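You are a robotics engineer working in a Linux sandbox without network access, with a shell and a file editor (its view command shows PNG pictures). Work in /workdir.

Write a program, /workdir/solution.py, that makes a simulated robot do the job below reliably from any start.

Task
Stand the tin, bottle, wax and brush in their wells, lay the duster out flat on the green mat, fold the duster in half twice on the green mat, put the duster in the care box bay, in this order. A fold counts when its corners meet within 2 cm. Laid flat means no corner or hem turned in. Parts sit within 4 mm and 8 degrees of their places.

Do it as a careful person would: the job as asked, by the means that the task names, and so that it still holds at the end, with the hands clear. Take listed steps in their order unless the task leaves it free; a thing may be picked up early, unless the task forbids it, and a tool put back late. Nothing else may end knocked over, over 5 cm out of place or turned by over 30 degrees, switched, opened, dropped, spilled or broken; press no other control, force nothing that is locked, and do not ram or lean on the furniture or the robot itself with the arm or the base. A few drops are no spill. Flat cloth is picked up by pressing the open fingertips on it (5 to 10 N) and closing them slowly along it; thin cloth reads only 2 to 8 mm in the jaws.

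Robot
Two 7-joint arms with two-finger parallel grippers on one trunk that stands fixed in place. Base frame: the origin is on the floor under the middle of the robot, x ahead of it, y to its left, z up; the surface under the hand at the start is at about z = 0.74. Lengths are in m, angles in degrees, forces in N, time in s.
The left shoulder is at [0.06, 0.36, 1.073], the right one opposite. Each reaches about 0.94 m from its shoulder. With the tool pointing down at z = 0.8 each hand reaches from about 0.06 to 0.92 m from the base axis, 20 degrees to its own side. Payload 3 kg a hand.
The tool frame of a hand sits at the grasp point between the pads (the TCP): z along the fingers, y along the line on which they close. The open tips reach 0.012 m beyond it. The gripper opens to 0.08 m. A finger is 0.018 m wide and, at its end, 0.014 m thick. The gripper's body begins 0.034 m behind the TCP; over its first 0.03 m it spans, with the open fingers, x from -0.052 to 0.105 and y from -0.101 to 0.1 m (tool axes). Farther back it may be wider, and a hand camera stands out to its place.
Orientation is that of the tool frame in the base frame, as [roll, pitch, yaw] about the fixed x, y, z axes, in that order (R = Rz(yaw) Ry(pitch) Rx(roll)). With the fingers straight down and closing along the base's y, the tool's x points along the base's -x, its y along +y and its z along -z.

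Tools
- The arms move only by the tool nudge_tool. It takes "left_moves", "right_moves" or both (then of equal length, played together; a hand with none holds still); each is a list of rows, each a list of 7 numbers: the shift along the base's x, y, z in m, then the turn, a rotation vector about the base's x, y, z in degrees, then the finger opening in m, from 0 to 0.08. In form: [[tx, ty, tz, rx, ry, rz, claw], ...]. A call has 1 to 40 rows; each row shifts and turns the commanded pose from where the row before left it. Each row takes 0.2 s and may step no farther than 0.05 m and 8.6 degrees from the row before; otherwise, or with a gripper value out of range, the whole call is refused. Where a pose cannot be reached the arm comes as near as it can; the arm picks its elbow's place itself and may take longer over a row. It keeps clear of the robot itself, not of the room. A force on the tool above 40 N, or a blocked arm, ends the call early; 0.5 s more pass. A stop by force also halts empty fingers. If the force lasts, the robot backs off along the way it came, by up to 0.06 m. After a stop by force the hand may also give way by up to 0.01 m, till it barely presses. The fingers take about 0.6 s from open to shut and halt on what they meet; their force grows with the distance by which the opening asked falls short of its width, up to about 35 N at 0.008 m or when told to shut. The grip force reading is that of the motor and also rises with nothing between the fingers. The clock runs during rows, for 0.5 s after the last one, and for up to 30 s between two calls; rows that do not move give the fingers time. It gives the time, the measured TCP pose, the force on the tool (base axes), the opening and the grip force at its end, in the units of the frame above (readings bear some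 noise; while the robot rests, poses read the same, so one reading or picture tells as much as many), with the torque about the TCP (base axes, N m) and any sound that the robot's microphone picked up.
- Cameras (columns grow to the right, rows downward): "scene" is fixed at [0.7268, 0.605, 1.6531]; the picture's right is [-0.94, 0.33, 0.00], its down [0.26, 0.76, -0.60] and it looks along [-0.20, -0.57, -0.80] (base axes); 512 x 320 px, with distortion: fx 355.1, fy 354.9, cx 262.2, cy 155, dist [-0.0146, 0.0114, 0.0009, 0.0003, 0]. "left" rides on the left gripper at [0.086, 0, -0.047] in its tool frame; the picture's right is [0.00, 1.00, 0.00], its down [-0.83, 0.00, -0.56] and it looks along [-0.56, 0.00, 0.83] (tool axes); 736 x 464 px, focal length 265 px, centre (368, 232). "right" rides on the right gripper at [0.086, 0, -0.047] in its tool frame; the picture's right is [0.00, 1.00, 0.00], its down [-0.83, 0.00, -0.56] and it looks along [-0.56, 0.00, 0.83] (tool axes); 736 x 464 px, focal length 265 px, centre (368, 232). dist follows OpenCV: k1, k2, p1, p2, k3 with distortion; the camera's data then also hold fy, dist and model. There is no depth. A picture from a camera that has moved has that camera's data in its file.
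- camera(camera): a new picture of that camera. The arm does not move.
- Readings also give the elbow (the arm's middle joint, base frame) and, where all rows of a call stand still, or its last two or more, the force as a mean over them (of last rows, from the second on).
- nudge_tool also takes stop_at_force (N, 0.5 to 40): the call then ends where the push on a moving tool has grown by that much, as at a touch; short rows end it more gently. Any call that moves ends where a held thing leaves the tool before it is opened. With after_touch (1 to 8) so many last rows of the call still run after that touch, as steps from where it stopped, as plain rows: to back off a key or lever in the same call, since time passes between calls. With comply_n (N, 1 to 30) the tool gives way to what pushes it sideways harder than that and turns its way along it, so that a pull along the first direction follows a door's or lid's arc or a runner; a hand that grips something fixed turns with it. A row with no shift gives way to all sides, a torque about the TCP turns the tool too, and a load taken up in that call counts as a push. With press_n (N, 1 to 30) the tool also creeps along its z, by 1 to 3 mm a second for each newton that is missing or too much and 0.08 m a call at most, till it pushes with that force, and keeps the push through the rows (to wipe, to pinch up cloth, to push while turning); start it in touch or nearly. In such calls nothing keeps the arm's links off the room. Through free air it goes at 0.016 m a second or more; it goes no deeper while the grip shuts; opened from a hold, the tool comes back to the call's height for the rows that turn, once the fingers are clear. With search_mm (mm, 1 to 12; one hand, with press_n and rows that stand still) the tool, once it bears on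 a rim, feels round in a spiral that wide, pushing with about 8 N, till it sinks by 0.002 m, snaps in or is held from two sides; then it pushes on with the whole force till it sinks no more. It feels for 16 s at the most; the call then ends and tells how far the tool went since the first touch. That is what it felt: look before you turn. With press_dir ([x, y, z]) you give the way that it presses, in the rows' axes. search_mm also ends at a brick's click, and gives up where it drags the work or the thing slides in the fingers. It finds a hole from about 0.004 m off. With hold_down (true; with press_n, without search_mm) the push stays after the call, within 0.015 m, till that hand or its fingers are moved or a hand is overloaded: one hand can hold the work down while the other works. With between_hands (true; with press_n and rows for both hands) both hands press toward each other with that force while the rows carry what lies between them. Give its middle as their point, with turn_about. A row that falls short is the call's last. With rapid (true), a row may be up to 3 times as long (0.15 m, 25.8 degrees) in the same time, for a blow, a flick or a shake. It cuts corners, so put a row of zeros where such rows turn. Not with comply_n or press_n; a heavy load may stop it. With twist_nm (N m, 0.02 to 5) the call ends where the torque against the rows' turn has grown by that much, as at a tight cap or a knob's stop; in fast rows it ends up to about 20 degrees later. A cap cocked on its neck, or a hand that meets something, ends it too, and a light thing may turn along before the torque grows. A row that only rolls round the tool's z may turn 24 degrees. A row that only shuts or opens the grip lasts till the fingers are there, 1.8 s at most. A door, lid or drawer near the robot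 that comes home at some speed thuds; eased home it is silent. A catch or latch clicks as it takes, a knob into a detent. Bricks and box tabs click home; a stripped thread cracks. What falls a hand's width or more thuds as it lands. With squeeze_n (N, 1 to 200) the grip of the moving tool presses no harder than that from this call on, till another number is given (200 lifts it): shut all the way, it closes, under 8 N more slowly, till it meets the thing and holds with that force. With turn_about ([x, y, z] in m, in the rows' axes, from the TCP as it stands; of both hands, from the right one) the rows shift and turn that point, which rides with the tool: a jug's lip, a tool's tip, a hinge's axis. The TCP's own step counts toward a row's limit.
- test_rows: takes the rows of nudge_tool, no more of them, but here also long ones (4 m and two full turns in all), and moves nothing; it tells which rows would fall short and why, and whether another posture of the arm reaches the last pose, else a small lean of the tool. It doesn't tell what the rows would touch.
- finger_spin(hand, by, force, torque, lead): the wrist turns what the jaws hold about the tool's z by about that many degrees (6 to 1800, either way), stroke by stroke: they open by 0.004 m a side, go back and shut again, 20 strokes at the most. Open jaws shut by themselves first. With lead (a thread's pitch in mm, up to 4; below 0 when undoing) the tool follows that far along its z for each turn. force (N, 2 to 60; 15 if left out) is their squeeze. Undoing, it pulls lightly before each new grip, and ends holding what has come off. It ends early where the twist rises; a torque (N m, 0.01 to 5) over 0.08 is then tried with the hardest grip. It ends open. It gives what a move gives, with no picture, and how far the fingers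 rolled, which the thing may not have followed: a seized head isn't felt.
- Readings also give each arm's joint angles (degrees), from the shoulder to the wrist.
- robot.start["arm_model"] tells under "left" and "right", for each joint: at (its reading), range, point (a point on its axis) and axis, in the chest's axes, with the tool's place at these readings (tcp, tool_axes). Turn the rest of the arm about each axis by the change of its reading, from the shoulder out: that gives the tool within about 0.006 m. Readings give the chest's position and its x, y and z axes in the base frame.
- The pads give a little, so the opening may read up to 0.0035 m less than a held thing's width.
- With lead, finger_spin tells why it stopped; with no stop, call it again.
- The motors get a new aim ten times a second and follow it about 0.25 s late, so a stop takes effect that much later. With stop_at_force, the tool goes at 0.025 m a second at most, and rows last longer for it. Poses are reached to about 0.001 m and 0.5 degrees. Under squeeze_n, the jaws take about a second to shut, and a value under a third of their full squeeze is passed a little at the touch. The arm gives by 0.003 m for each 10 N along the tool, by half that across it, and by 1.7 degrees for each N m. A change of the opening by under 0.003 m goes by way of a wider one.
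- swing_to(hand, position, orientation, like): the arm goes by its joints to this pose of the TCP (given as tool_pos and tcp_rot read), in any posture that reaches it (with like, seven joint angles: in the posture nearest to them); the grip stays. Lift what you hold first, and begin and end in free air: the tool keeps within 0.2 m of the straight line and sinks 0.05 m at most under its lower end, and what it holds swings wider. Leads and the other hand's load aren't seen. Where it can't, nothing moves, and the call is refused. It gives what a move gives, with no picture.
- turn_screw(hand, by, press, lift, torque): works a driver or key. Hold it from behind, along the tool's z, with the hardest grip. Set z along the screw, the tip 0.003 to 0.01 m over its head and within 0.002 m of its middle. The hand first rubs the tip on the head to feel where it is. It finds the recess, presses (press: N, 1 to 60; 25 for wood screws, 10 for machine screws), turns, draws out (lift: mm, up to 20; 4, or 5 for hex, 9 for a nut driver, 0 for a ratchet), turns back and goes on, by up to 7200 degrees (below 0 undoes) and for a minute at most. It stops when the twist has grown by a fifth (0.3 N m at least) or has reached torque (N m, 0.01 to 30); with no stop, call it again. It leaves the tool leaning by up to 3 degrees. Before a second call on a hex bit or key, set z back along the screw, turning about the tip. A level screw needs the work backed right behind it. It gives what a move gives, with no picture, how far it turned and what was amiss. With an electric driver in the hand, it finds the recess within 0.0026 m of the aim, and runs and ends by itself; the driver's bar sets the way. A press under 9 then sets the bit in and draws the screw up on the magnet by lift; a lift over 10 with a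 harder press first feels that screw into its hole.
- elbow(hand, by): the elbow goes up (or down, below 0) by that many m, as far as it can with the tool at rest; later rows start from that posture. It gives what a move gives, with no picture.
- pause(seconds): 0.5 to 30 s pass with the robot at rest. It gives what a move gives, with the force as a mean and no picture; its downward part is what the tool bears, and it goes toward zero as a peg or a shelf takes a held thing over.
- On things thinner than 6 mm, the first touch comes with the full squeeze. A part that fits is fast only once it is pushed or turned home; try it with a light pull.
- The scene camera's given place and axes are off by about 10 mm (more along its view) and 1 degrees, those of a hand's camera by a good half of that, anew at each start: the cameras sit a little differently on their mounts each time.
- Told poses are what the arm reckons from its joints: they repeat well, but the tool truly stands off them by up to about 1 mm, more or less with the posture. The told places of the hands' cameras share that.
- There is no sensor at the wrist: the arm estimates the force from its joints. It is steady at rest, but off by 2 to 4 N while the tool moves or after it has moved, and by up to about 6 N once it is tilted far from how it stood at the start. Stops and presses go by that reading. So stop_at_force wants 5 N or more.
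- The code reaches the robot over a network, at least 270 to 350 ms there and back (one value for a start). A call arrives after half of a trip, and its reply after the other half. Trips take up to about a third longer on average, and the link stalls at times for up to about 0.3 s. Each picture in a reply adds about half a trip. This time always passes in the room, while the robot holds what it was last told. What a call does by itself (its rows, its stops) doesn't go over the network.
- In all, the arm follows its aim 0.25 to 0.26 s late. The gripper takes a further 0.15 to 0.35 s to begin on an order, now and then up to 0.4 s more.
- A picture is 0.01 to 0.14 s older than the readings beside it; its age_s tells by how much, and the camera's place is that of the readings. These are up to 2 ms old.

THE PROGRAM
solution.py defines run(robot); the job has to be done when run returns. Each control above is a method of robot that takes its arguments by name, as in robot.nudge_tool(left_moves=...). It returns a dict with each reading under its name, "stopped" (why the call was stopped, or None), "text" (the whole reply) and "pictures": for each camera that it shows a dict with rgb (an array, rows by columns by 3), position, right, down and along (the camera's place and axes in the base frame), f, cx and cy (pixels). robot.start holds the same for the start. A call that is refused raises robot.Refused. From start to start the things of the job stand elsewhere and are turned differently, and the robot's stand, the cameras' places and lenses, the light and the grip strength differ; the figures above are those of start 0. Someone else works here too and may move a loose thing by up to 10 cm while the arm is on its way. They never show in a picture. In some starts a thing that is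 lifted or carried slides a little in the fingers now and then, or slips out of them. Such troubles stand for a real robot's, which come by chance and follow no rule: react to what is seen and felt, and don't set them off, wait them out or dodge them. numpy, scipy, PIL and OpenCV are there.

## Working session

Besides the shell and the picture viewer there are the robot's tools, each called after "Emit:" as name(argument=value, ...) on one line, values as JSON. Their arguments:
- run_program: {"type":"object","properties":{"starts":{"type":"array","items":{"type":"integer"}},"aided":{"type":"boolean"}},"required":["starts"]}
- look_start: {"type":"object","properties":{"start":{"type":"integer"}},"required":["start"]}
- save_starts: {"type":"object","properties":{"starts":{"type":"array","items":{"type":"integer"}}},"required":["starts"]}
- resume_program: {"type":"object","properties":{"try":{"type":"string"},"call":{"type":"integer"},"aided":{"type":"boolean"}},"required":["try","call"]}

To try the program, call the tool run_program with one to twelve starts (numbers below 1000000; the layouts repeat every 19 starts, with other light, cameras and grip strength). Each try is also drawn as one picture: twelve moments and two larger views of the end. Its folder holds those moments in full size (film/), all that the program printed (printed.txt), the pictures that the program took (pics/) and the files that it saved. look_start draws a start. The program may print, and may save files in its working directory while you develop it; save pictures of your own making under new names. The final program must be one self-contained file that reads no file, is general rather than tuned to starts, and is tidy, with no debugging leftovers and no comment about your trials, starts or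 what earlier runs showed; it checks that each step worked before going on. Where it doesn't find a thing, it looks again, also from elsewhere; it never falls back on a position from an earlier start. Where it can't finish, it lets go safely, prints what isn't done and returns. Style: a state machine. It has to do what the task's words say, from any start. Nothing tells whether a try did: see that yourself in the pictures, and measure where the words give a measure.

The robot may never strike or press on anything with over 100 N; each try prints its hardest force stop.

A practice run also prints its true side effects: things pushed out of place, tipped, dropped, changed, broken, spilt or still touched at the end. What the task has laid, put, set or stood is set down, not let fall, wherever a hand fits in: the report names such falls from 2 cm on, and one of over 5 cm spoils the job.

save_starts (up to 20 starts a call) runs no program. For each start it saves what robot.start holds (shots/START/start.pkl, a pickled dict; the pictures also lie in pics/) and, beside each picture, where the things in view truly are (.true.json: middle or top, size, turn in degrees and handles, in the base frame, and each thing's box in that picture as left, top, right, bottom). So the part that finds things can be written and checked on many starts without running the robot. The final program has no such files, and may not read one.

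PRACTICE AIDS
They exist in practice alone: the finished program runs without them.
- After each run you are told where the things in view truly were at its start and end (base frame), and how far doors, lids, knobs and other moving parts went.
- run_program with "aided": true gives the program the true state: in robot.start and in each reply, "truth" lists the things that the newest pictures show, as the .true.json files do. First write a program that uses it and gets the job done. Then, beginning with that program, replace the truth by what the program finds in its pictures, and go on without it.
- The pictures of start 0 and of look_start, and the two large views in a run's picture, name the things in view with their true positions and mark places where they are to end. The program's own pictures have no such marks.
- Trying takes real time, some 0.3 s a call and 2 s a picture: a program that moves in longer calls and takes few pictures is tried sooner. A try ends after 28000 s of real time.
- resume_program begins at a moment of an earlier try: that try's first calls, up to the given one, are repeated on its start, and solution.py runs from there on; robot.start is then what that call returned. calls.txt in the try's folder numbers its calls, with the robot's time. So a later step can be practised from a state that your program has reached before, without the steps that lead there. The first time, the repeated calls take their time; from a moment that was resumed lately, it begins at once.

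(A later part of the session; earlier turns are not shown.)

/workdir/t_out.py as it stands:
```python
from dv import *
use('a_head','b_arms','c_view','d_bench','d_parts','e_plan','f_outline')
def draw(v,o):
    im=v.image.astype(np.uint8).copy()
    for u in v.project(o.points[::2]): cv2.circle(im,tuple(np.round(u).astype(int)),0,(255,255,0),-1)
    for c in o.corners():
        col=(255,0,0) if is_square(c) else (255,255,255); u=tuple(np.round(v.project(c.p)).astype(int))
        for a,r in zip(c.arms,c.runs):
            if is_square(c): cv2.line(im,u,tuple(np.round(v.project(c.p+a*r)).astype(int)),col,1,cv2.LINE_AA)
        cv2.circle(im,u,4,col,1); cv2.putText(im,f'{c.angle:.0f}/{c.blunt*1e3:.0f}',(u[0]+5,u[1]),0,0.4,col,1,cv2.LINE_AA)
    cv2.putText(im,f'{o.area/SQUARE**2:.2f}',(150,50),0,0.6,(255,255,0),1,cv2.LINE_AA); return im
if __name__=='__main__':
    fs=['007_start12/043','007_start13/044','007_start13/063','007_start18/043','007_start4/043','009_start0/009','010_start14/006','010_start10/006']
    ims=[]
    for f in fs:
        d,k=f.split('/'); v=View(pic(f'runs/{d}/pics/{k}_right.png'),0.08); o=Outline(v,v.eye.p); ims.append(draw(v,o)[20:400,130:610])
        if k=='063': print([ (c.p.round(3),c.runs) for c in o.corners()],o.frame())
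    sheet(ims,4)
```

View /workdir/v/m.png

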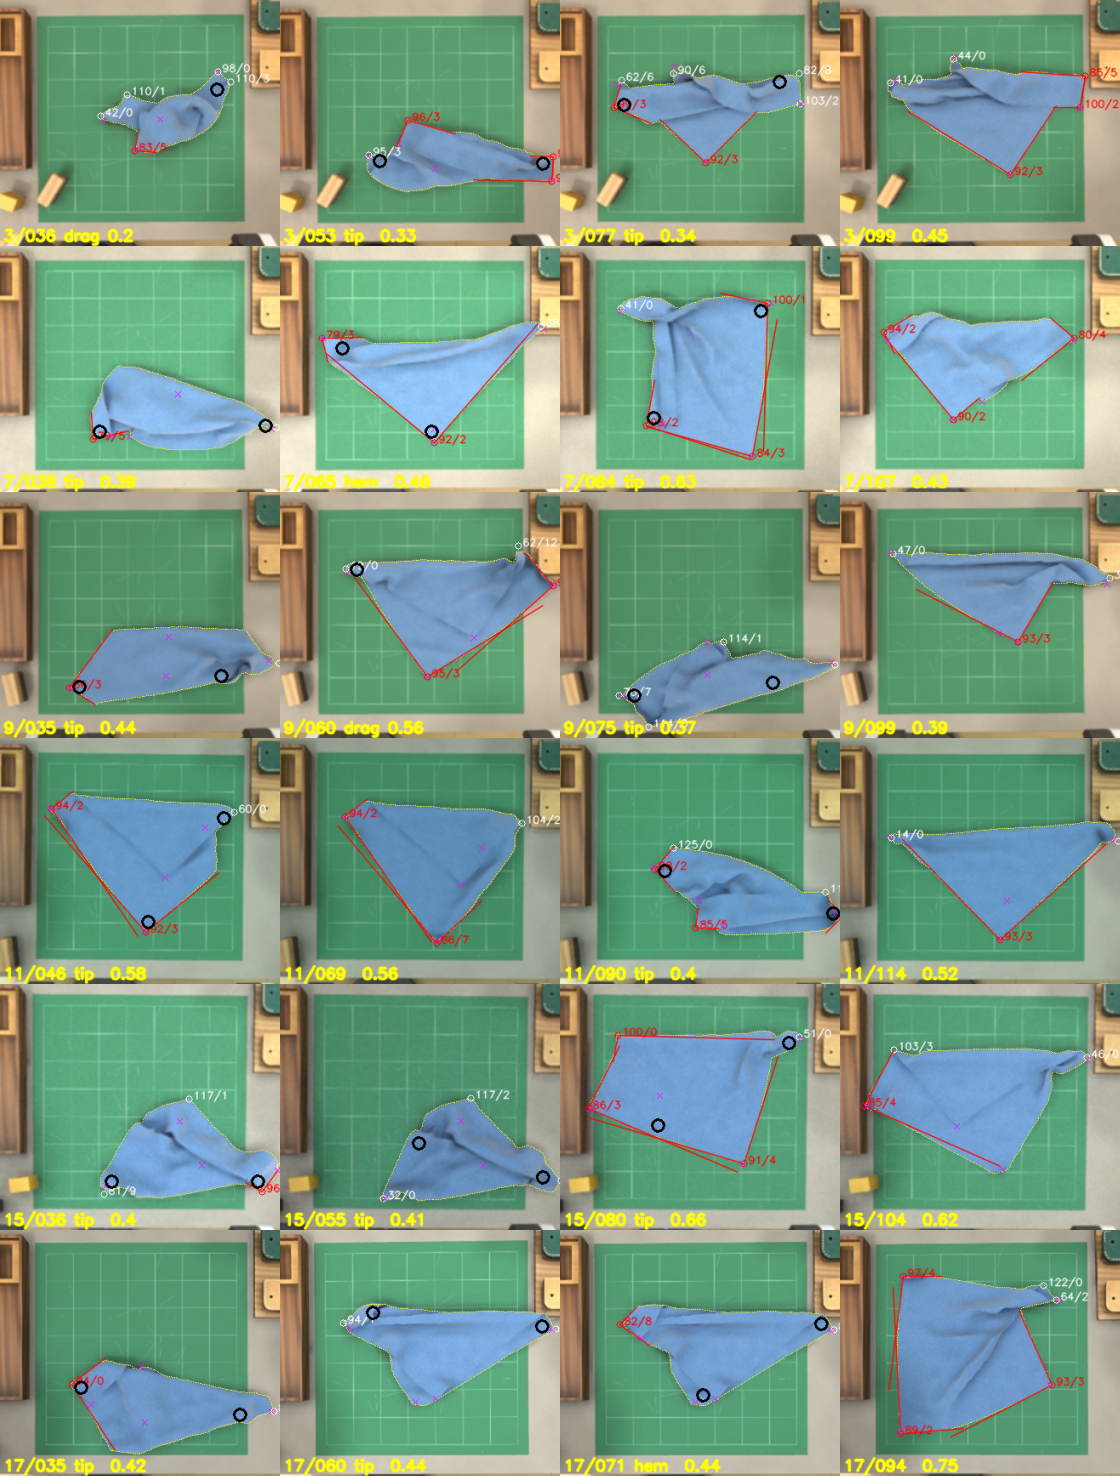

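```bash
cd /workdir && ls runs/024_start11/pics | grep png | tr '\n' ' ' | cut -c1-900; echo; sed -n 1,200p runs/024_start11/log.txt | cut -c1-210 | sed -n '22,75p'; which gcc cc g++ clang; nproc
```

```text
000_left.png 000_right.png 000_scene.png 005_right.png 008_right.png 012_left.png 015_left.png 020_right.png 024_left.png 025_right.png 036_scene.png 041_left.png 042_right.png 046_right.png 051_left.png 052_right.png 069_right.png 077_right.png 088_right.png 090_right.png 094_left.png 095_right.png 105_scene.png 110_left.png 111_right.png 114_right.png 

noted brush 0.6778 ('ERR', [-2.1, -1.1, -0.2, 0.6])
#12 t=36.6 r=51 left [0.3991, 0.5805, 1.019] rot [179.9, 0.5, 135.0] F [-1.2, 0.5, -1.1] w 0.08 q [-34, -21, 1, 149, 1, 52, -79]  
#13 t=41.7 r=57 right [0.5525, -0.1811, 1.0739] rot [179.9, -34.1, 0.0] F [0.8, -1.1, 0.0] w 0.08 q [10, -15, 10, 146, -28, 19, -136]  
#14 pic 020_right.png
outline 0.2501 True [([0.795, -0.323], 72, [0.04, 0.1], 6), ([0.823, -0.221], 67, [0.03, 0.08], 6), ([0.738, -0.082], 105, [0.06, 0.09], 2), ([0.676, -0.069], 104, [0.03, 0.06], 1), ([0.665, -0.093], 130, [0.03
   TRUE 0.24 [[0.664, -0.093, 0.741], [0.699, -0.185, 0.741], [0.818, -0.221, 0.745], [0.644, -0.239, 0.741]] top 0.792 
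sides 0 [-86.5788, -154.9471, -107.1135, -139.0536] 0.2501
ACT tip [0.6874, -0.0892] [0.7812, -0.2987]
#16 t=48.3 r=65 left [0.6879, -0.0888, 0.8391] rot [-180.0, 0.1, 119.9] F [-3.0, -1.6, -0.3] w 0.08 q [20, 61, 25, 62, -25, 62, -14]  
#16 t=48.3 r=65 right [0.7819, -0.2974, 0.841] rot [179.9, -0.2, -57.3] F [0.6, -1.0, 1.0] w 0.08 q [4, 47, 1, 82, -1, 51, -117]  
#17 pic 024_left.png
correction [-1.7541, -10.3851, 0.0] 3.9509 12.6899
shift left [-6.1914, -3.8033, 0.0] [-1, -6]
#18 pic 025_right.png
correction [5.9194, 17.2144, 0.0] 2.3886 7.3083
shift right [8.4562, 13.4453, 0.0] [-2, -7]
#19 t=51.6 r=76 left [0.682, -0.0924, 0.7545] rot [-180.0, 0.1, 119.9] F [-4.1, 1.7, 0.1] w 0.045 q [23, 69, 23, 59, -26, 56, -14]  
#19 t=51.6 r=76 right [0.7905, -0.2844, 0.7571] rot [179.8, -0.2, -57.3] F [1.2, 0.0, 0.5] w 0.045 q [5, 58, 1, 76, -2, 46, -116]  
#20 t=66.8 r=152 left [0.6814, -0.0922, 0.7537] rot [179.9, 0.5, 120.0] F [-1.5, 1.5, 2.1] w 0.0024 q [22, 69, 23, 60, -26, 55, -14]  
#20 t=66.8 r=152 right [0.7902, -0.2845, 0.7553] rot [-179.7, 0.0, -57.3] F [1.0, 1.1, 0.9] w 0.0035 q [5, 58, 1, 76, -2, 46, -116]  
pinched [0.0024, 0.0035] []
   TRUE 0.23 [[0.683, -0.095, 0.741], [0.7, -0.186, 0.741], [0.809, -0.205, 0.745], [0.65, -0.253, 0.742]] top 0.787 
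#21 t=69.1 r=174 left [0.6809, -0.0925, 0.7832] rot [179.9, 0.4, 120.0] F [-1.5, -0.3, -1.5] w 0.0024 q [22, 65, 23, 62, -26, 57, -14]  
#21 t=69.1 r=174 right [0.7903, -0.2845, 0.7851] rot [-179.7, 0.0, -57.3] F [0.7, 1.1, 0.3] w 0.0035 q [5, 55, 2, 78, -2, 48, -116]  
lifted [0.0024, 0.0035]
#22 t=73.8 r=215 left [0.4444, -0.0716, 1.0612] rot [-180.0, 0.3, 90.3] F [-1.5, -0.2, -1.5] w 0.0024 q [5, 8, 45, 113, -6, 61, -37]  
#22 t=73.8 r=215 right [0.4459, -0.2894, 1.0646] rot [-180.0, 0.1, -89.6] F [0.9, 1.0, -0.4] w 0.0035 q [7, -27, 4, 147, 2, 60, -82]  
#23 t=81.4 r=257 left [0.4439, -0.0269, 1.0614] rot [-180.0, 0.3, 90.2] F [-2.2, -2.4, -0.9] w 0.0024 q [2, 0, 43, 120, 0, 60, -45] {'stop_at_force': 6} stopped in row 33 (left hand): the force on the tool chan
#23 t=81.4 r=257 right [0.4462, -0.3347, 1.0638] rot [-180.0, 0.0, -89.5] F [0.3, 4.7, 0.0] w 0.0035 q [4, -28, 0, 148, 0, 60, -86] {'stop_at_force': 6} stopped in row 33 (left hand): the force on the tool chan
taut 0.3078 stopped in row 33 (left hand): the force on the tool changed by as much as was asked; the commanded pose now lies on the row's line, as far along as the tool got [-2.2, -2.4, -0.9] [0.3, 4.7, 0.0]
#24 t=82.5 r=265 left [0.4434, -0.0311, 1.0439] rot [-180.0, 0.2, 90.3] F [-2.0, -0.8, -0.8] w 0.0024 q [3, 2, 43, 121, -2, 58, -43]  
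#24 t=82.5 r=265 right [0.4448, -0.3333, 1.0444] rot [-179.9, 0.0, -90.0] F [0.0, 1.7, 0.6] w 0.0035 q [4, -27, 0, 150, 0, 57, -86]  
#25 t=85.6 r=286 left [0.4444, -0.0307, 1.0435] rot [-179.9, 0.0, 90.4] F [0.1, 0.0, -0.1] w 0.0024 q [3, 2, 43, 121, -2, 58, -43] {'rapid': True} 
#25 t=85.6 r=286 right [0.445, -0.3334, 1.0432] rot [-180.0, 0.0, -90.0] F [1.4, 4.3, 0.4] w 0.0035 q [5, -27, -1, 150, -1, 57, -86] {'rapid': True} 
#26 pic 036_scene.png
hanging 0.3018
   TRUE 0.12 [[0.444, -0.034, 1.03], [0.448, -0.19, 0.819], [0.488, -0.339, 0.979], [0.436, -0.224, 0.933]] top 1.061 
#27 t=90.0 r=316 left [0.7467, -0.0313, 0.77] rot [-179.9, -0.2, 90.4] F [-1.4, -1.4, -0.8] w 0.0024 q [20, 75, 23, 45, -25, 64, -52]  
#27 t=90.0 r=316 right [0.7472, -0.3326, 0.769] rot [-179.9, 0.1, -90.0] F [0.2, 1.9, 0.5] w 0.0035 q [3, 49, -1, 92, 1, 39, -88]  
#28 t=92.9 r=327 left [0.7467, -0.0312, 0.7689] rot [-179.9, -0.2, 90.4] F [-1.5, 0.0, -1.1] w 0.0254 q [20, 75, 23, 45, -25, 64, -52]  
#28 t=92.9 r=327 right [0.7465, -0.334, 0.7686] rot [-180.0, 0.0, -89.5] F [1.1, 0.7, -0.4] w 0.0246 q [3, 49, -1, 92, 1, 39, -89]  
#29 t=94.8 r=335 left [0.7466, -0.0306, 0.8491] rot [-179.9, -0.2, 90.4] F [-0.8, 0.2, -1.1] w 0.0254 q [18, 66, 24, 50, -24, 68, -52]  
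#29 t=94.8 r=335 right [0.7465, -0.3338, 0.8485] rot [-180.0, 0.0, -89.5] F [0.5, 0.4, 0.0] w 0.0246 q [2, 40, 0, 94, 0, 46, -88]  
#30 pic 041_left.png
#31 pic 042_right.png
   TRUE 0.58 [[0.763, -0.011, 0.748], [0.538, -0.192, 0.744], [0.734, -0.303, 0.741], [0.639, -0.228, 0.744]] top 0.767 
#32 t=100.6 r=342 left [0.399, 0.5808, 1.019] rot [179.9, -0.1, 134.6] F [-2.4, 2.0, -2.2] w 0.0254 q [-39, -21, 6, 149, 2, 52, -80]  
#33 t=104.9 r=347 right [0.5516, -0.1826, 1.0729] rot [179.7, -34.3, 0.3] F [0.9, -0.1, 1.2] w 0.08 q [6, -15, 13, 146, -26, 18, -138]  
#34 pic 046_right.png
outline 0.575 True [([0.763, -0.355], 58, [0.05, 0.05], 0), ([0.765, -0.012], 93, [0.29, 0.05], 2), ([0.536, -0.193], 91, [0.18, 0.29], 4)]
   TRUE 0.58 [[0.763, -0.011, 0.748], [0.538, -0.192, 0.744], [0.734, -0.303, 0.741], [0.639, -0.228, 0.744]] top 0.767 
sides 0 [-22.9087, -109.9577, -43.6107, 10.4218] 0.575
ACT tip [0.5552, -0.1972] [0.7505, -0.3365]
#36 t=111.8 r=356 left [0.5545, -0.1954, 0.8382] rot [179.8, -0.2, 129.8] F [0.0, 0.4, -1.6] w 0.0254 q [26, 57, 33, 74, -32, 59, 13]  
2which: no gcc in (/usr/local/sbin:/usr/local/bin:/usr/sbin:/usr/bin:/sbin:/bin)
which: no cc in (/usr/local/sbin:/usr/local/bin:/usr/sbin:/usr/bin:/sbin:/bin)
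which: no g++ in (/usr/local/sbin:/usr/local/bin:/usr/sbin:/usr/bin:/sbin:/bin)
which: no clang in (/usr/local/sbin:/usr/local/bin:/usr/sbin:/usr/bin:/sbin:/bin)
```

```bash
cd /workdir && cat src/e_plan.py | sed -n 1,110p; sed -n 1,110p src/g_seat.py
```

```text
# ------------------------------------------------------------------ planning a transfer

Obstacle = namedtuple("Obstacle", "pose half is_round")
Transfer = namedtuple("Transfer", "cost hand pick place goal width")
CARRY_Z = 0.78
RELEASE_GAP = 0.006


def lattice(low, high, counts):
    return np.array(list(itertools.product(*map(np.linspace, low, high, counts))))


HAND_BODY = np.vstack([lattice((-0.021, -0.101, -0.036), (0.021, 0.101, -0.036), (3, 15, 1)),
                       lattice((-0.027, -0.101, -0.1), (0.027, 0.101, -0.056), (2, 15, 3)),
                       lattice((-0.052, -0.02, -0.074), (-0.035, 0.02, -0.034), (2, 3, 3)),
                       lattice((0.072, -0.018, -0.07), (0.105, 0.018, -0.034), (2, 3, 2)),
                       lattice((0.035, 0, -0.075), (0.06, 0, -0.075), (3, 1, 1))])
FINGER = np.vstack([lattice((-0.009, 0, -0.006), (0.009, 0.014, 0.012), (3, 3, 3)),
                    lattice((-0.011, 0.006, -0.034), (0.011, 0.026, -0.02), (2, 3, 2))])


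def hand_points(jaw):
    finger = FINGER + [0, jaw / 2, 0]
    return np.vstack([finger, finger * [1, -1, 1], HAND_BODY])


def arm_balls(hand, pose):
    """Centres of balls of 0.058 m radius that hold the wrist and the forearm."""
    wrist = wrist_of(hand, pose)
    return np.vstack([placed(pose, [(0, 0, -0.15), (0, 0, -WRIST_TO_TCP)]),
                      np.linspace(wrist, elbow_of(hand, wrist), 9)[:6]])


def gap_to(obstacles, points):
    """Least distance from the points to the table and the obstacles, below zero inside."""
    points = points.reshape(-1, 3)
    gap = points[:, 2].min() - TABLE_Z
    for pose, half, is_round in obstacles:
        local = abs((points - pose.p) @ pose.R)
        if is_round:
            local[:, 0], local[:, 1] = np.hypot(local[:, 0], local[:, 1]), 0
        out = local - half
        gap = min(gap, (np.linalg.norm(np.maximum(out, 0), axis=1) + np.minimum(out.max(1), 0)).min())
    return gap


def part_obstacles(part, pose):
    return [Obstacle(Pose(placed(pose, (solid.min(0) + solid.max(0)) / 2), pose.R),
                     np.ptp(solid, axis=0) / 2, part.is_round) for solid in part.solids]


def box_obstacles(box):
    x, y = BOX_HALF
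    blocks = [((-x, -y, 0), (x, y, FLOOR_Z)), ((INSERT_X, -y, 0), (x, y, INSERT_Z)),
              ((-x, -y, 0), (BOX_WALL - x, y, RIM_Z)), ((x - BOX_WALL, -y, 0), (x, y, RIM_Z)),
              ((-x, -y, 0), (x, BOX_WALL - y, RIM_Z)), ((-x, y - BOX_WALL, 0), (x, y, RIM_Z))]
    return [Obstacle(Pose(placed(box, (low + high) / 2), box.R), (high - low) / 2, False)
            for low, high in np.array(blocks)]


def well_pose(box, name):
    return Pose(placed(box, (WELL_X, WELL_Y[name], FLOOR_Z)), box.R)


def spun(pose, yaws):
    return [Pose(pose.p, turn(yaw * UP) @ pose.R) for yaw in yaws]


def grips(part, pose):
    """Ways to grip a part with level jaws: the tool's pose, the width held, and a cost."""
    corners = placed(pose, part.corners)
    middle, top = placed(pose, part.middle), corners[:, 2].max()
    upright = abs(pose.R[2, 2]) > 0.7
    level_axis = pose.R[:, 0] if upright else pose.R[:, 2]
    step = 15 if upright and part.is_round else 90
    leans = (15, 0, -15, -25, -35, -42, -48) if upright else (45, 20, 0, -20, -45, -55, -70)
    if part.name == "bottle":
        middle = placed(pose, 0.05 * UP if upright else 0.042 * UP)
    for yaw, lean in itertools.product(bearing(level_axis) + np.arange(0, 360, step), leans):
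        R = tool(yaw, lean)
        width, length = np.ptp(corners @ R[:, 1]), np.ptp(corners @ compass(yaw))
        tip = -(FINGER @ R[2]).min()
        z = top - (0.0115 if part.name == "tin" else 0.014) + tip
        if part.name == "bottle" or not upright:
            z = max(middle[2], corners[:, 2].min() + tip + 0.003)
        shifts = [0] if part.is_round or lean > -30 else [0, length / 2 - 0.011, length / 2 - 0.006]
        for shift in shifts if width < 0.066 else []:
            cost = (lean / 60) ** 2 + 20 * shift + 0.3 * (width > length + 0.002)
            yield Pose(at_height(middle + shift * compass(yaw), z), R), width, cost


class Planner:
    """Finds grips and routes that keep the hand and its load off the things round it."""

    def __init__(self, box, parts, duster):
        self.box, self.parts, self.duster = box, parts, duster

    def obstacles(self, but):
        return box_obstacles(self.box) + [o for name, pose in self.parts.items() if name != but
                                          for o in part_obstacles(PARTS[name], pose)]

    def on_duster(self, points):
        """Share of the points that may be in the heap of cloth."""
        points = points.reshape(-1, 3)
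        low = points[points[:, 2] < TABLE_Z + 0.05]
        return (self.duster.query(low[:, :2])[0] < 0.005).sum() / len(points)

    def standing_cost(self, hand, pose, jaw, obstacles):


# ------------------------------------------------------------------ looking round

SEEN, SEATED = 0.27, 0.15
WELL_DEPTH = INSERT_Z - FLOOR_Z
SUNK = {name: part.sunk(WELL_DEPTH) for name, part in PARTS.items()}
STANDING, LEVEL = [0.002, 0.002, 0.001, 0.2, 0.2, 0.4], [0.002, 0.002, 1e-5, 0.001, 0.001, 0.4]
ASIDE = [(0, 0, 0), (0.06, 0.08, -0.03), (0.02, -0.1, 0), (0, 0.12, 0.02), (0.08, -0.05, -0.05)]


class Bench:
    """What the cameras have told of the things on the table."""

    def __init__(self, robot, arms):
        self.robot, self.arms = robot, arms
        self.errors = {h: np.zeros(6) for h in HANDS}
        self.casts = dict.fromkeys(HANDS)
        self.mat = self.box = None
        self.parts, self.seated = {}, set()
        self.duster = cKDTree([(0, 0)])

    def picture(self, hand):
        picture = self.robot.camera(camera=hand)["pictures"][hand]
        pickle.dump((self.errors, self.casts, self.mat and tuple(self.mat), self.box and tuple(self.box)), open('cal.dev', 'wb'))  # DEV
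        return View(picture, self.arms.width(hand), self.errors[hand], self.casts[hand])

    def look(self, hand, pose):
        """A picture from an empty hand at this pose, or as near to it as the arm comes."""
        self.arms.park(OTHER[hand])
        way = self.arms.overhead(**{hand: pose})
        stopped = self.arms.feel(way[0], {**way[1], hand + "_jaw": 0.08}, way[2], still(hand))
        if stopped:
            raise Setback(stopped)
        return self.picture(hand)

    def survey(self, attempt):
        """Find the mat and the box, and by their lines how the cameras sit on the hands."""
        aside = np.array(ASIDE[attempt % len(ASIDE)])
        if attempt == 0:
            pictures = self.robot.start["pictures"]
        else:
            self.arms.park(*HANDS)
            pictures = {c: self.robot.camera(camera=c)["pictures"][c] for c in (*HANDS, "scene")}
        views = {h: [View(pictures[h], self.arms.width(h))] for h in HANDS}
        score, mat = find_mat([View(pictures["scene"]), *views["left"], *views["right"]])
        spot = aside + (mat.p if score > 0.4 else BENCH_MIDDLE)
        for offset, *angles in (((-0.03, 0.12, 0), 90, 25, 0.36), ((-0.09, 0, 0), 180, 0, 0.4)):
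            views["right"].append(self.look("right", eye_pose(spot + offset, *angles)))
        score, box = find_box(views["left"] + views["right"])
        spot = aside + (box.p if score > 0.3 else BENCH_MIDDLE + [0, 0.2, 0])
        for offset, *angles in (((-0.1, -0.08, 0), -90, 25, 0.34), ((-0.14, -0.03, 0), 180, 0, 0.38)):
            views["left"].append(self.look("left", eye_pose(spot + offset, *angles)))
        both = views["left"] + views["right"]
        (mat_score, mat), (box_score, box) = find_mat(both), find_box(both)
        if mat_score < 0.5 or box_score < 0.3:
            raise Setback("the mat or the box is not in sight")
        mat, box, errors, share = calibrate(views, mat, box)
        log('survey', mat_score, box_score, share, mat.p, box.p, bearing(box.R[:, 0]))  # DEV
        if share < 0.55:
            raise Setback("the outlines of the mat and the box are not clear")
        self.mat, self.box, self.errors = mat, box, errors
        self.casts = {h: views[h][-1].cast for h in HANDS}
        views = {h: [view.corrected(errors[h]) for view in views[h]] for h in HANDS}
        self.note_parts(views["left"][1:] + views["right"][2:])

    def overview(self, attempt):
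        """Look over the table from above, and bring the places of the things up to date."""
        spot = self.box.p + [-0.13, -0.08, 0] + ASIDE[attempt % len(ASIDE)]
        view = self.look("left", eye_pose(spot, 180, 0, 0.42))
        box, share = fit_box([view], self.box, LEVEL, (4, 2))
        log('overview', share, (box.p - self.box.p) * 1000)  # DEV
        if share < 0.4:
            self.survey(attempt + 1)
        else:
            self.move_box(level_pose(*box.p[:2], bearing(box.R[:, 0])))
            self.note_parts([view])

    def move_box(self, box):
        self.box = box
        self.parts.update({name: well_pose(box, name) for name in self.seated})

    def note_parts(self, views):
        chart = Chart(at_height(self.mat.p, TABLE_Z + 0.015), 0.36, 0.005)
        self.duster = cKDTree(np.vstack([
            chart.points[chart.merge(views, lambda v: v.blueness()) > 0.03][:, :2], (0, 0)]))
        for name, part in PARTS.items():
            in_well = self.in_well(name, views)
            if name in self.seated and in_well > SEATED:
                continue
            pose, sure = self.parts.pop(name, None), 0
            if pose is not None and name not in self.seated:
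                pose, sure = part.fit(views, pose, SLIDING, (4, 2))
            if sure < part.sure:
                pose, sure = find_part(part, views, self.box, (self.mat.p + self.box.p) / 2, 0.48)
            log('noted', name, sure, off_truth(self.robot, part, pose))  # DEV
            self.seated.discard(name)
            if in_well > max(SEATED, sure - 0.1):
                self.parts[name] = well_pose(self.box, name)
                self.seated.add(name)
            elif sure > SEEN:
                self.parts[name] = pose

    def in_well(self, name, views):
        """How sure it is that the part stands in its well."""
        well = well_pose(self.box, name)
        pose, sure = SUNK[name].fit(views, well, SLIDING / 4, (4, 2))
        log('seated?', name, sure, (pose.p - well.p) * 1000, off_truth(self.robot, PARTS[name], well))  # DEV
        return sure if norm(pose.p - well.p) < 0.004 else 0.0
```

```bash
cd /workdir && sed -n '75,100p' runs/024_start11/log.txt | cut -c1-230; echo; grep -n -B14 -A6 'out of reach' runs/024_start7/log.txt | cut -c1-220; echo; grep -B12 -A3 SETBACK runs/024_start17/log.txt | cut -c1-220
```

```text
#36 t=111.8 r=356 left [0.5545, -0.1954, 0.8382] rot [179.8, -0.2, 129.8] F [0.0, 0.4, -1.6] w 0.0254 q [26, 57, 33, 74, -32, 59, 13]  
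#36 t=111.8 r=356 right [0.7502, -0.3374, 0.8391] rot [-179.9, -0.1, -58.5] F [0.2, -0.4, 0.0] w 0.08 q [2, 41, 0, 93, 0, 45, -119]  
#37 pic 051_left.png
correction [0.2451, 0.7351, 0.0] 0.6374 0.0
shift left [0.2451, 0.7351, 0.0] [17, -13]
#38 pic 052_right.png
correction [-11.0922, 11.9464, 0.0] 1.4889 13.9927
shift right [-6.4445, 4.3255, 0.0] [-20, 5]
#39 t=116.0 r=364 left [0.5548, -0.1948, 0.7538] rot [-180.0, 0.0, 129.8] F [-0.8, -0.4, 2.5] w 0.0405 q [47, 60, 1, 72, -1, 48, -1]  
#39 t=116.0 r=364 right [0.7443, -0.3331, 0.7554] rot [179.9, -0.2, -58.5] F [1.2, 1.5, 3.7] w 0.0451 q [2, 50, 1, 92, -1, 38, -118]  
#40 t=125.4 r=394 right [0.7446, -0.3328, 0.7562] rot [-179.9, -0.3, -58.5] F [0.8, 2.3, 5.9] w 0.0074 q [2, 50, 1, 92, -1, 38, -118]  
#41 t=134.7 r=428 left [0.5561, -0.1954, 0.754] rot [-180.0, 0.1, 129.9] F [0.7, 1.7, 7.9] w 0.0026 q [47, 61, 1, 71, -2, 48, -1] {'press_n': 8} 
pinched [0.0026, 0.0074] ['left']
   TRUE 0.55 [[0.757, -0.021, 0.744], [0.555, -0.194, 0.762], [0.73, -0.3, 0.741], [0.635, -0.243, 0.744]] top 0.769 
#42 t=137.0 r=441 left [0.555, -0.1947, 0.7801] rot [-179.9, -0.2, 129.9] F [-0.1, 1.6, -1.6] w 0.0026 q [47, 57, 2, 73, -2, 50, -1]  
#42 t=137.0 r=441 right [0.7433, -0.333, 0.7831] rot [179.9, -0.2, -58.5] F [1.4, 2.8, -0.7] w 0.0035 q [1, 46, 1, 94, -2, 40, -118]  
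lifted [0.0026, 0.0035]
#43 t=138.3 r=448 left [0.5554, -0.1949, 0.8063] rot [-179.9, -0.1, 129.9] F [-1.7, 1.5, -0.7] w 0.0026 q [47, 55, 2, 74, -2, 52, -1]  
#43 t=138.3 r=448 right [0.7425, -0.3336, 0.8111] rot [179.9, -0.2, -58.5] F [2.3, 1.3, 0.0] w 0.0035 q [1, 43, 1, 95, -2, 42, -118]  
SETBACK the left arm fell short
#44 t=139.6 r=457 left [0.5553, -0.1954, 0.775] rot [180.0, 0.2, 129.9] F [-1.9, 1.5, 0.6] w 0.0026 q [47, 58, 2, 73, -2, 49, -1]  
#44 t=139.6 r=457 right [0.7433, -0.3334, 0.775] rot [-180.0, -0.2, -58.5] F [0.2, 0.5, 0.4] w 0.0035 q [1, 47, 1, 93, -2, 39, -118]  
#45 t=141.7 r=467 left [0.5551, -0.1952, 0.7746] rot [180.0, 0.2, 129.9] F [-1.5, 1.5, -1.3] w 0.0246 q [47, 58, 2, 73, -2, 49, -1]  
#45 t=141.7 r=467 right [0.743, -0.3334, 0.7747] rot [179.9, -0.2, -58.5] F [-0.1, 0.5, -0.1] w 0.0245 q [1, 47, 1, 93, -2, 39, -118]  
#46 t=143.0 r=473 left [0.5554, -0.1953, 0.8026] rot [180.0, 0.2, 129.9] F [-2.2, -1.0, 0.2] w 0.0246 q [47, 55, 2, 74, -2, 51, -1]  
#46 t=143.0 r=473 right [0.7424, -0.3331, 0.8149] rot [179.9, -0.2, -58.5] F [0.4, 0.0, 0.0] w 0.0245 q [2, 43, 0, 95, 0, 42, -119]  

109-   TRUE 0.44 [[0.726, -0.453, 0.748], [0.547, -0.264, 0.741], [0.727, -0.057, 0.752], [0.552, -0.248, 0.74]] top 0.769 
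110-#55 t=151.0 r=475 left [0.7055, -0.0937, 0.7804] rot [-180.0, 0.0, 47.1] F [0.0, 0.2, -0.5] w 0.0025 q [28, 71, 15, 48, -16, 62, -93]  
111-#55 t=151.0 r=475 right [0.556, -0.2552, 0.7809] rot [179.5, 0.1, -133.2] F [-0.2, 1.1, 1.7] w 0.0025 q [-21, 30, 29, 132, -34, 25, -11]  
112-lifted [0.0025, 0.0025]
113-#56 t=155.0 r=501 left [0.444, -0.123, 1.0629] rot [-179.9, -0.2, 89.9] F [-1.2, -0.3, 0.2] w 0.0025 q [33, 13, 20, 104, -5, 64, -35]  
114-#56 t=155.0 r=501 right [0.4458, -0.3402, 1.0626] rot [180.0, -0.1, -89.9] F [-0.5, -1.6, -0.1] w 0.0025 q [-27, -32, 28, 148, 16, 62, -100]  
115-#57 pic 076_scene.png
116-hanging 0.2171
117-   TRUE 0.16 [[0.45, -0.33, 0.781], [0.446, -0.354, 1.049], [0.431, -0.082, 1.055], [0.373, -0.156, 0.851]] top 1.073 
118-#58 t=160.8 r=534 left [0.7734, -0.123, 0.7703] rot [159.9, 13.3, 87.6] F [0.9, 1.2, -0.1] w 0.0025 q [29, 80, 10, 42, -14, 35, -51]  
119-#58 t=160.8 r=534 right [0.773, -0.3393, 0.7695] rot [-179.8, 0.0, -89.7] F [0.0, -3.3, -0.8] w 0.0025 q [-16, 56, 23, 83, -26, 46, -75]  
120-#59 t=163.2 r=543 left [0.7734, -0.1231, 0.7704] rot [160.0, 13.3, 87.6] F [0.5, 0.8, 0.6] w 0.0245 q [29, 80, 11, 42, -14, 36, -51]  
121-#59 t=163.2 r=543 right [0.773, -0.3394, 0.7704] rot [-179.8, 0.0, -89.7] F [0.4, -3.4, -0.8] w 0.0245 q [-16, 56, 23, 83, -26, 46, -75]  
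122-   TRUE 0.62 [[0.509, -0.326, 0.742], [0.787, -0.356, 0.755], [0.77, -0.083, 0.744], [0.57, -0.162, 0.755]] top 0.777 
123:SETBACK the way for the duster is out of reach
124-#60 t=165.0 r=548 left [0.7732, -0.1227, 0.8399] rot [160.0, 13.3, 87.6] F [0.1, 0.8, 0.2] w 0.0245 q [28, 68, 11, 52, -14, 36, -50]  
125-#60 t=165.0 r=548 right [0.7732, -0.3395, 0.8402] rot [-179.8, 0.0, -89.7] F [0.0, -0.4, 0.2] w 0.0245 q [-18, 48, 25, 85, -24, 51, -76]  
126-#61 t=169.8 r=553 left [0.3994, 0.5809, 1.0208] rot [179.7, 0.1, 135.2] F [-0.4, 0.0, 1.3] w 0.0245 q [-25, -22, -8, 149, -4, 52, -75]  
127-#62 t=174.0 r=556 right [0.5536, -0.2316, 1.0737] rot [-179.9, -33.8, 0.0] F [0.6, -2.9, -1.8] w 0.0798 q [-23, -22, 40, 150, 12, 15, -172]  
128-#63 pic 084_right.png
129-outline 0.6338 True [([0.51, -0.327], 84, [0.26, 0.21], 2), ([0.794, -0.354], 100, [0.09, 0.28], 2), ([0.782, -0.082], 40, [0.06, 0.05], 0), ([0.567, -0.13], 97, [0.2, 0.09], 1)]

sides 0 [-47.3653, -98.0904, 89.4994, -128.0306] 0.4325
ACT tip [0.7418, -0.0443] [0.7162, -0.3496]
#46 t=128.6 r=369 left [0.7421, -0.0427, 0.8388] rot [-180.0, -0.1, 51.9] F [-0.7, -3.7, -0.3] w 0.0249 q [27, 65, 7, 50, -7, 65, -95]  
#46 t=128.6 r=369 right [0.7155, -0.3501, 0.8393] rot [-179.7, 0.0, -98.8] F [1.1, 0.0, -1.3] w 0.08 q [-12, 37, 14, 103, -12, 42, -73]  
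#47 pic 064_left.png
correction [-7.7274, 2.5011, 0.0] 1.0737 3.668
shift left [-6.4093, 4.3149, 0.0] [-5, 24]
#48 pic 065_right.png
correction [-2.8996, 4.9098, 0.0] 1.281 4.6605
shift right [-3.279, 2.2051, 0.0] [-6, -3]
#49 t=131.8 r=378 left [0.7362, -0.0375, 0.7642] rot [-179.9, -0.1, 51.9] F [-0.3, -1.6, 0.2] w 0.0449 q [27, 71, 7, 51, -7, 59, -95]  stopped in row 6 (right hand): the force on the tool passed its limit at 40 N (the re
#49 t=131.8 r=378 right [0.7138, -0.3475, 0.7664] rot [-179.9, 0.1, -98.8] F [0.9, 0.6, 0.0] w 0.045 q [-10, 45, 12, 101, -14, 35, -71]  stopped in row 6 (right hand): the force on the tool passed its limit at 40 N (the 
SETBACK stopped in row 6 (right hand): the force on the tool passed its limit at 40 N (the readings are from after the stop); the commanded pose is now the measured one
#50 t=133.4 r=383 left [0.7363, -0.0377, 0.8346] rot [-179.9, -0.1, 51.9] F [1.2, -2.1, 0.0] w 0.0449 q [26, 62, 7, 55, -7, 63, -95]  
#50 t=133.4 r=383 right [0.7134, -0.348, 0.836] rot [180.0, 0.2, -98.8] F [0.7, -0.1, -0.4] w 0.045 q [-12, 37, 14, 103, -12, 41, -72]  
#51 t=138.0 r=388 left [0.3994, 0.5802, 1.021] rot [-179.8, 0.2, 135.0] F [-0.3, -3.2, 0.3] w 0.0449 q [-11, -23, -22, 149, -10, 53, -70]  
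```

```bash
cd /workdir && for s in 1 4 8; do echo == $s; grep -E '^outline|^sides|^ACT|pinched' -A1 runs/024_start$s/log.txt | grep -v -E '^--|^#' | tail -14 | cut -c1-300; done; grep -n -E 'RIM_Z|BOX_HALF|INSERT_Z|MAT_HALF|BAY_MIDDLE' src/d_bench.py | head; python3 tops.py '024_start1,024_start4,024_start8' 3 1.2 ' -2:'
```

```text
== 1
   TRUE 0.57 [[0.517, -0.064, 0.741], [0.678, 0.001, 0.745], [0.669, -0.278, 0.745], [0.658, -0.312, 0.741]] top 0.764 
sides 0 [-12.3026, -152.1794, -19.2818, -74.4591] 0.5614
ACT hem [0.5333, -0.0714] [0.6624, -0.2932]
pinched [0.0023, 0.0016] ['left', 'right']
   TRUE 0.54 [[0.526, -0.06, 0.743], [0.663, -0.003, 0.746], [0.657, -0.285, 0.741], [0.658, -0.289, 0.754]] top 0.763 
outline 0.9615 True [([0.463, -0.286], 94, [0.29, 0.26], 3), ([0.757, -0.274], 90, [0.29, 0.29], 4), ([0.752, 0.015], 87, [0.26, 0.29], 3)]
   TRUE 0.97 [[0.746, 0.013, 0.751], [0.475, -0.023, 0.768], [0.462, -0.284, 0.741], [0.754, -0.271, 0.745]] top 0.768 
sides 0 [-4.0315, -4.2462, -6.6578, -6.6256] 0.9615
ACT hem [0.7399, -0.0012] [0.7448, -0.2582]
pinched [0.0016, 0.0065] ['left', 'right']
   TRUE 0.93 [[0.737, 0.013, 0.753], [0.488, -0.012, 0.767], [0.477, -0.283, 0.741], [0.746, -0.264, 0.751]] top 0.767 
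outline 0.9759 True [([0.471, -0.304], 94, [0.27, 0.29], 3), ([0.738, 0.015], 89, [0.29, 0.27], 3), ([0.447, -0.009], 99, [0.29, 0.05], 3)]
   TRUE 0.99 [[0.733, 0.015, 0.75], [0.449, -0.014, 0.754], [0.47, -0.303, 0.741], [0.752, -0.267, 0.741]] top 0.754 
sides 0 [1.8891, -5.2846, -6.5016, -3.1938] 0.9759
== 4
outline 0.5927 True [([0.677, -0.269], 44, [0.03, 0.07], 0), ([0.67, 0.086], 84, [0.29, 0.06], 4), ([0.443, -0.098], 92, [0.2, 0.29], 3)]
   TRUE 0.61 [[0.668, 0.084, 0.741], [0.443, -0.1, 0.743], [0.637, -0.196, 0.741], [0.543, -0.122, 0.742]] top 0.772 
sides 0 [-34.3132, -118.3454, -1.1457, 9.5498] 0.5927
ACT hem [0.6653, 0.0667] [0.4634, -0.0968]
pinched [0.0025, 0.0025] ['left', 'right']
   TRUE 0.59 [[0.675, 0.074, 0.741], [0.451, -0.107, 0.743], [0.632, -0.194, 0.741], [0.536, -0.113, 0.742]] top 0.762 
outline 0.9565 True [([0.426, -0.233], 92, [0.29, 0.29], 1), ([0.722, -0.228], 88, [0.29, 0.29], 5), ([0.721, 0.065], 86, [0.29, 0.29], 2), ([0.429, 0.057], 93, [0.29, 0.29], 3)]
   TRUE 0.98 [[0.714, 0.062, 0.752], [0.708, -0.225, 0.755], [0.423, -0.234, 0.741], [0.428, 0.055, 0.741]] top 0.755 
sides 0 [-8.8788, -2.6799, -8.1998, -5.9763] 0.9565
ACT hem [0.7094, 0.0486] [0.7099, -0.2116]
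outline 0.957 True [([0.439, -0.237], 92, [0.29, 0.29], 2), ([0.731, -0.229], 93, [0.29, 0.29], 3), ([0.729, 0.064], 89, [0.29, 0.29], 2), ([0.44, 0.053], 93, [0.29, 0.29], 2)]
   TRUE 0.98 [[0.721, 0.061, 0.753], [0.72, -0.229, 0.757], [0.437, -0.238, 0.741], [0.439, 0.052, 0.741]] top 0.757 
sides 0 [-7.3345, -4.953, -4.9606, -7.9858] 0.957
ACT fold1
== 8
sides 0 [-7.5215, 2.4117, -26.2605, -30.5577] 0.9018
ACT hem [0.4763, -0.0338] [0.4402, -0.2943]
pinched [0.0023, 0.0023] ['left', 'right']
   TRUE 0.91 [[0.729, -0.045, 0.746], [0.699, -0.333, 0.747], [0.438, -0.31, 0.741], [0.479, -0.021, 0.741]] top 0.756 
outline 0.9615 True [([0.439, -0.332], 87, [0.29, 0.3], 2), ([0.732, -0.323], 86, [0.29, 0.29], 5), ([0.717, -0.03], 101, [0.28, 0.05], 4), ([0.43, -0.033], 88, [0.3, 0.29], 4)]
   TRUE 0.99 [[0.43, -0.037, 0.743], [0.437, -0.331, 0.748], [0.719, -0.321, 0.755], [0.707, -0.037, 0.756]] top 0.756 
sides 0 [-3.2087, -8.3468, -6.8105, -4.5306] 0.9615
ACT hem [0.4428, -0.0488] [0.4509, -0.3161]
pinched [0.0017, 0.0026] ['left', 'right']
   TRUE 0.94 [[0.443, -0.04, 0.753], [0.451, -0.331, 0.744], [0.709, -0.325, 0.753], [0.697, -0.037, 0.757]] top 0.757 
outline 0.9726 True [([0.428, -0.347], 90, [0.29, 0.3], 5), ([0.72, -0.326], 90, [0.29, 0.29], 0), ([0.704, -0.032], 87, [0.29, 0.29], 3), ([0.411, -0.047], 90, [0.3, 0.29], 5)]
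   TRUE 0.99 [[0.703, -0.034, 0.742], [0.717, -0.326, 0.749], [0.428, -0.346, 0.741], [0.411, -0.051, 0.741]] top 0.754 
sides 0 [-2.6948, -2.8354, -6.8523, -3.9295] 0.9726
ACT fold1
5:MAT_HALF = 0.195
9:MAT_BORDER = rectangle(0, 0, MAT_HALF, MAT_HALF, 0, gap=0.0125)
12:BOX_HALF, BOX_WALL = np.array([0.143, 0.12]), 0.006
13:FLOOR_Z, INSERT_Z, RIM_Z = 0.006, 0.018, 0.026
16:BAY_MIDDLE = np.array([-0.0375, 0.0, FLOOR_Z])
17:WELL_RIMS = {"tin": circle(WELL_X, WELL_Y["tin"], 0.0253, INSERT_Z, 72),
18:             "bottle": circle(WELL_X, WELL_Y["bottle"], 0.0163, INSERT_Z, 48),
19:             "wax": rectangle(WELL_X, WELL_Y["wax"], 0.0183, 0.0133, INSERT_Z, 0.002),
20:             "brush": rectangle(WELL_X, WELL_Y["brush"], 0.0303, 0.0133, INSERT_Z, 0.002)}
22:                      lines(((INSERT_X, -0.105, INSERT_Z), (INSERT_X, 0.105, INSERT_Z))))
6
```

View /workdir/v/m.png

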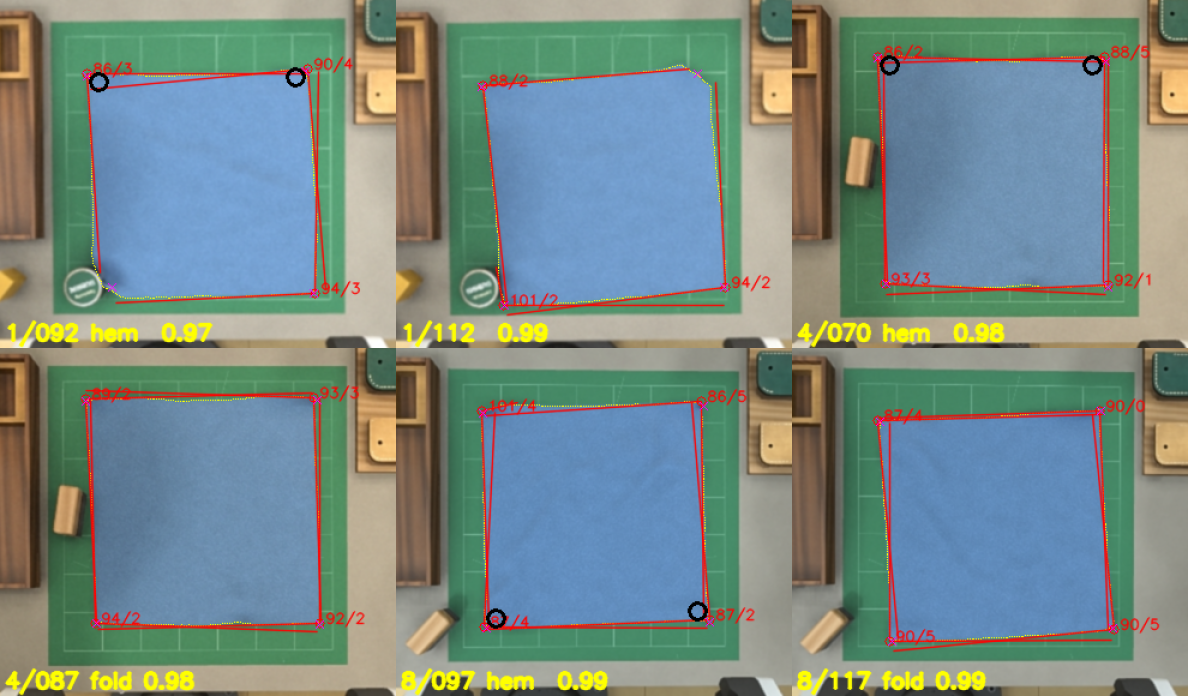

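```bash
cd /workdir && ls -d runs/02[01]*; for d in runs/021*; do echo == $d; grep -v -E '^#[0-9]+ pic|correction' $d/log.txt | cut -c1-200 | tail -42; done | head -120
```

```text
runs/020_start11
runs/020_start15
runs/020_start17
runs/020_start3
runs/020_start7
runs/020_start8
runs/020_start9
runs/021_start17
== runs/021_start17
#6 t=286.5 r=13 right [0.7239, -0.1128, 0.7541] rot [179.9, 0.2, -178.0] F [-1.4, 0.0, 8.5] w 0.07 q [13, 54, 9, 84, -11, 42, 24] {'press_n': 8} 
pressed [np.float64(0.7541)] []
#7 t=295.9 r=36 right [0.7248, -0.1121, 0.7542] rot [179.5, 0.4, -178.1] F [0.5, 0.4, 8.3] w 0.005 q [13, 54, 9, 85, -11, 42, 24] {'press_n': 8} 
pinched [0.005]
   TRUE 0.41 [[0.789, 0.001, 0.755], [0.79, 0.0, 0.753], [0.802, -0.236, 0.746], [0.792, -0.224, 0.747]] top 0.776 pairs [ 2. 16.]
#8 t=298.0 r=42 right [0.7226, -0.1132, 0.8881] rot [-179.8, -0.2, -178.1] F [1.1, 1.0, -2.8] w 0.0031 q [12, 40, 10, 88, -9, 53, 23]  
hanging 3.1
   TRUE 0.09 [[0.767, -0.083, 0.758], [0.758, -0.099, 0.753], [0.793, -0.111, 0.742], [0.786, -0.132, 0.76]] top 0.904 all 53
#10 t=303.1 r=63 right [0.7277, -0.1462, 0.7597] rot [179.9, 0.0, -178.0] F [0.1, 0.3, 4.6] w 0.0037 q [11, 52, 8, 87, -10, 41, 21]  
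laid
   TRUE 0.22 [[0.777, -0.029, 0.768], [0.763, -0.035, 0.75], [0.793, -0.018, 0.742], [0.785, -0.031, 0.741]] top 0.783 all 35
#11 t=305.7 r=72 right [0.7281, -0.1458, 0.76] rot [179.8, 0.2, -178.0] F [0.9, 0.2, -2.1] w 0.0245 q [11, 52, 8, 87, -10, 41, 21]  
#12 t=307.4 r=77 right [0.7261, -0.1473, 0.8365] rot [-179.8, -0.2, -178.0] F [0.6, 0.5, -2.0] w 0.0245 q [10, 44, 9, 90, -9, 47, 21]  
   TRUE 0.24 [[0.779, -0.027, 0.768], [0.764, -0.034, 0.751], [0.792, -0.018, 0.741], [0.785, -0.031, 0.741]] top 0.779 all 34
#14 t=314.1 r=84 right [0.5525, -0.1295, 1.0737] rot [180.0, -34.1, 0.1] F [-0.2, -0.2, -1.2] w 0.0795 q [0, -12, 25, 141, -27, 21, -131]  
outline 0.2415 True [([0.662, -0.173], 97, [0.13, 0.14], 5), ([0.803, -0.169], 88, [0.15, 0.14], 4), ([0.793, -0.017], 87, [0.15, 0.15], 3), ([0.645, -0.028], 87, [0.14, 0.15], 4)]
   TRUE 0.24 [[0.779, -0.027, 0.768], [0.764, -0.034, 0.751], [0.792, -0.018, 0.741], [0.785, -0.031, 0.741]] top 0.779 all 34
sides 2 [-2.6699, -8.6968, 2.949, -0.5518] 0.9661
ACT stow
#16 t=320.9 r=90 right [0.731, -0.1445, 0.8296] rot [178.1, 0.0, -174.5] F [0.0, 0.6, 0.5] w 0.0795 q [10, 45, 10, 89, -7, 46, 15]  
shift right [0.1193, -0.6617, 0.0]
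#18 t=323.3 r=93 right [0.7315, -0.1448, 0.7574] rot [178.0, 0.1, -174.5] F [-0.1, 0.7, -1.8] w 0.0595 q [10, 53, 8, 86, -8, 41, 16]  
#19 t=324.8 r=96 right [0.7318, -0.1448, 0.7538] rot [177.7, 0.2, -174.4] F [-4.0, -0.3, 9.5] w 0.0595 q [10, 54, 9, 86, -7, 40, 15] {'press_n': 8} 
pressed [np.float64(0.7538)] []
#20 t=328.8 r=110 right [0.7323, -0.1444, 0.7561] rot [177.6, 0.0, -174.5] F [0.8, 1.0, 7.9] w 0.006 q [10, 54, 9, 86, -7, 41, 15] {'press_n': 8} 
pinched [0.006]
   TRUE 0.21 [[0.787, -0.056, 0.765], [0.768, -0.046, 0.758], [0.795, -0.034, 0.741], [0.788, -0.047, 0.741]] top 0.779 all 34
#21 t=331.0 r=118 right [0.7308, -0.1449, 0.9137] rot [-179.8, 0.0, -174.6] F [1.3, 1.1, -1.2] w 0.0033 q [11, 37, 9, 88, -7, 55, 16]  
hanging 3.3
   TRUE 0.08 [[0.784, -0.109, 0.818], [0.77, -0.121, 0.808], [0.809, -0.128, 0.797], [0.796, -0.14, 0.791]] top 0.939 all 43
#23 t=339.0 r=153 right [0.6904, 0.15, 0.7693] rot [176.1, 4.8, -179.9] F [0.8, 1.9, 10.5] w 0.0036 q [36, 74, 6, 46, -6, 54, 41]  
laid
   TRUE 0.22 [[0.76, 0.235, 0.769], [0.748, 0.242, 0.764], [0.777, 0.243, 0.747], [0.749, 0.219, 0.747]] top 0.796 all 37
#24 t=342.3 r=168 right [0.6908, 0.15, 0.772] rot [176.1, 4.8, -179.9] F [1.1, 0.3, -0.6] w 0.0253 q [36, 73, 6, 46, -6, 54, 41]  
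#25 t=343.9 r=174 right [0.6894, 0.1481, 0.8424] rot [176.4, 4.5, -179.9] F [1.2, -0.2, -0.6] w 0.0253 q [36, 64, 6, 52, -6, 58, 41]  
   TRUE 0.25 [[0.759, 0.232, 0.768], [0.747, 0.239, 0.764], [0.776, 0.24, 0.747], [0.748, 0.216, 0.747]] top 0.781 all 37
#27 t=349.5 r=180 right [0.4004, -0.5799, 1.0202] rot [-179.9, 0.4, -135.2] F [2.3, 0.6, -1.3] w 0.0253 q [-10, -23, -23, 149, -11, 53, -70]  
#28 t=354.5 r=186 left [0.6039, 0.1963, 1.0723] rot [-179.9, -34.0, 0.0] F [1.1, -2.5, 0.9] w 0.08 q [-1, -7, 17, 138, -24, 17, -142]  
outline 0.2488 True [([0.616, 0.109], 93, [0.1, 0.14], 5), ([0.75, 0.096], 90, [0.15, 0.09], 4), ([0.775, 0.241], 93, [0.14, 0.15], 1), ([0.638, 0.264], 114, [0.02, 0.14], 3)]
   TRUE 0.25 [[0.759, 0.232, 0.768], [0.747, 0.239, 0.764], [0.776, 0.24, 0.747], [0.748, 0.216, 0.747]] top 0.781 all 37
sides 2 [6.1376, -7.0418, -4.2174, 8.2586] 0.9952
#30 t=359.8 r=192 left [0.4, 0.581, 1.0201] rot [-179.8, -0.1, 134.9] F [1.8, -3.7, -3.6] w 0.08 q [-34, -21, 1, 149, 0, 52, -78]  
```

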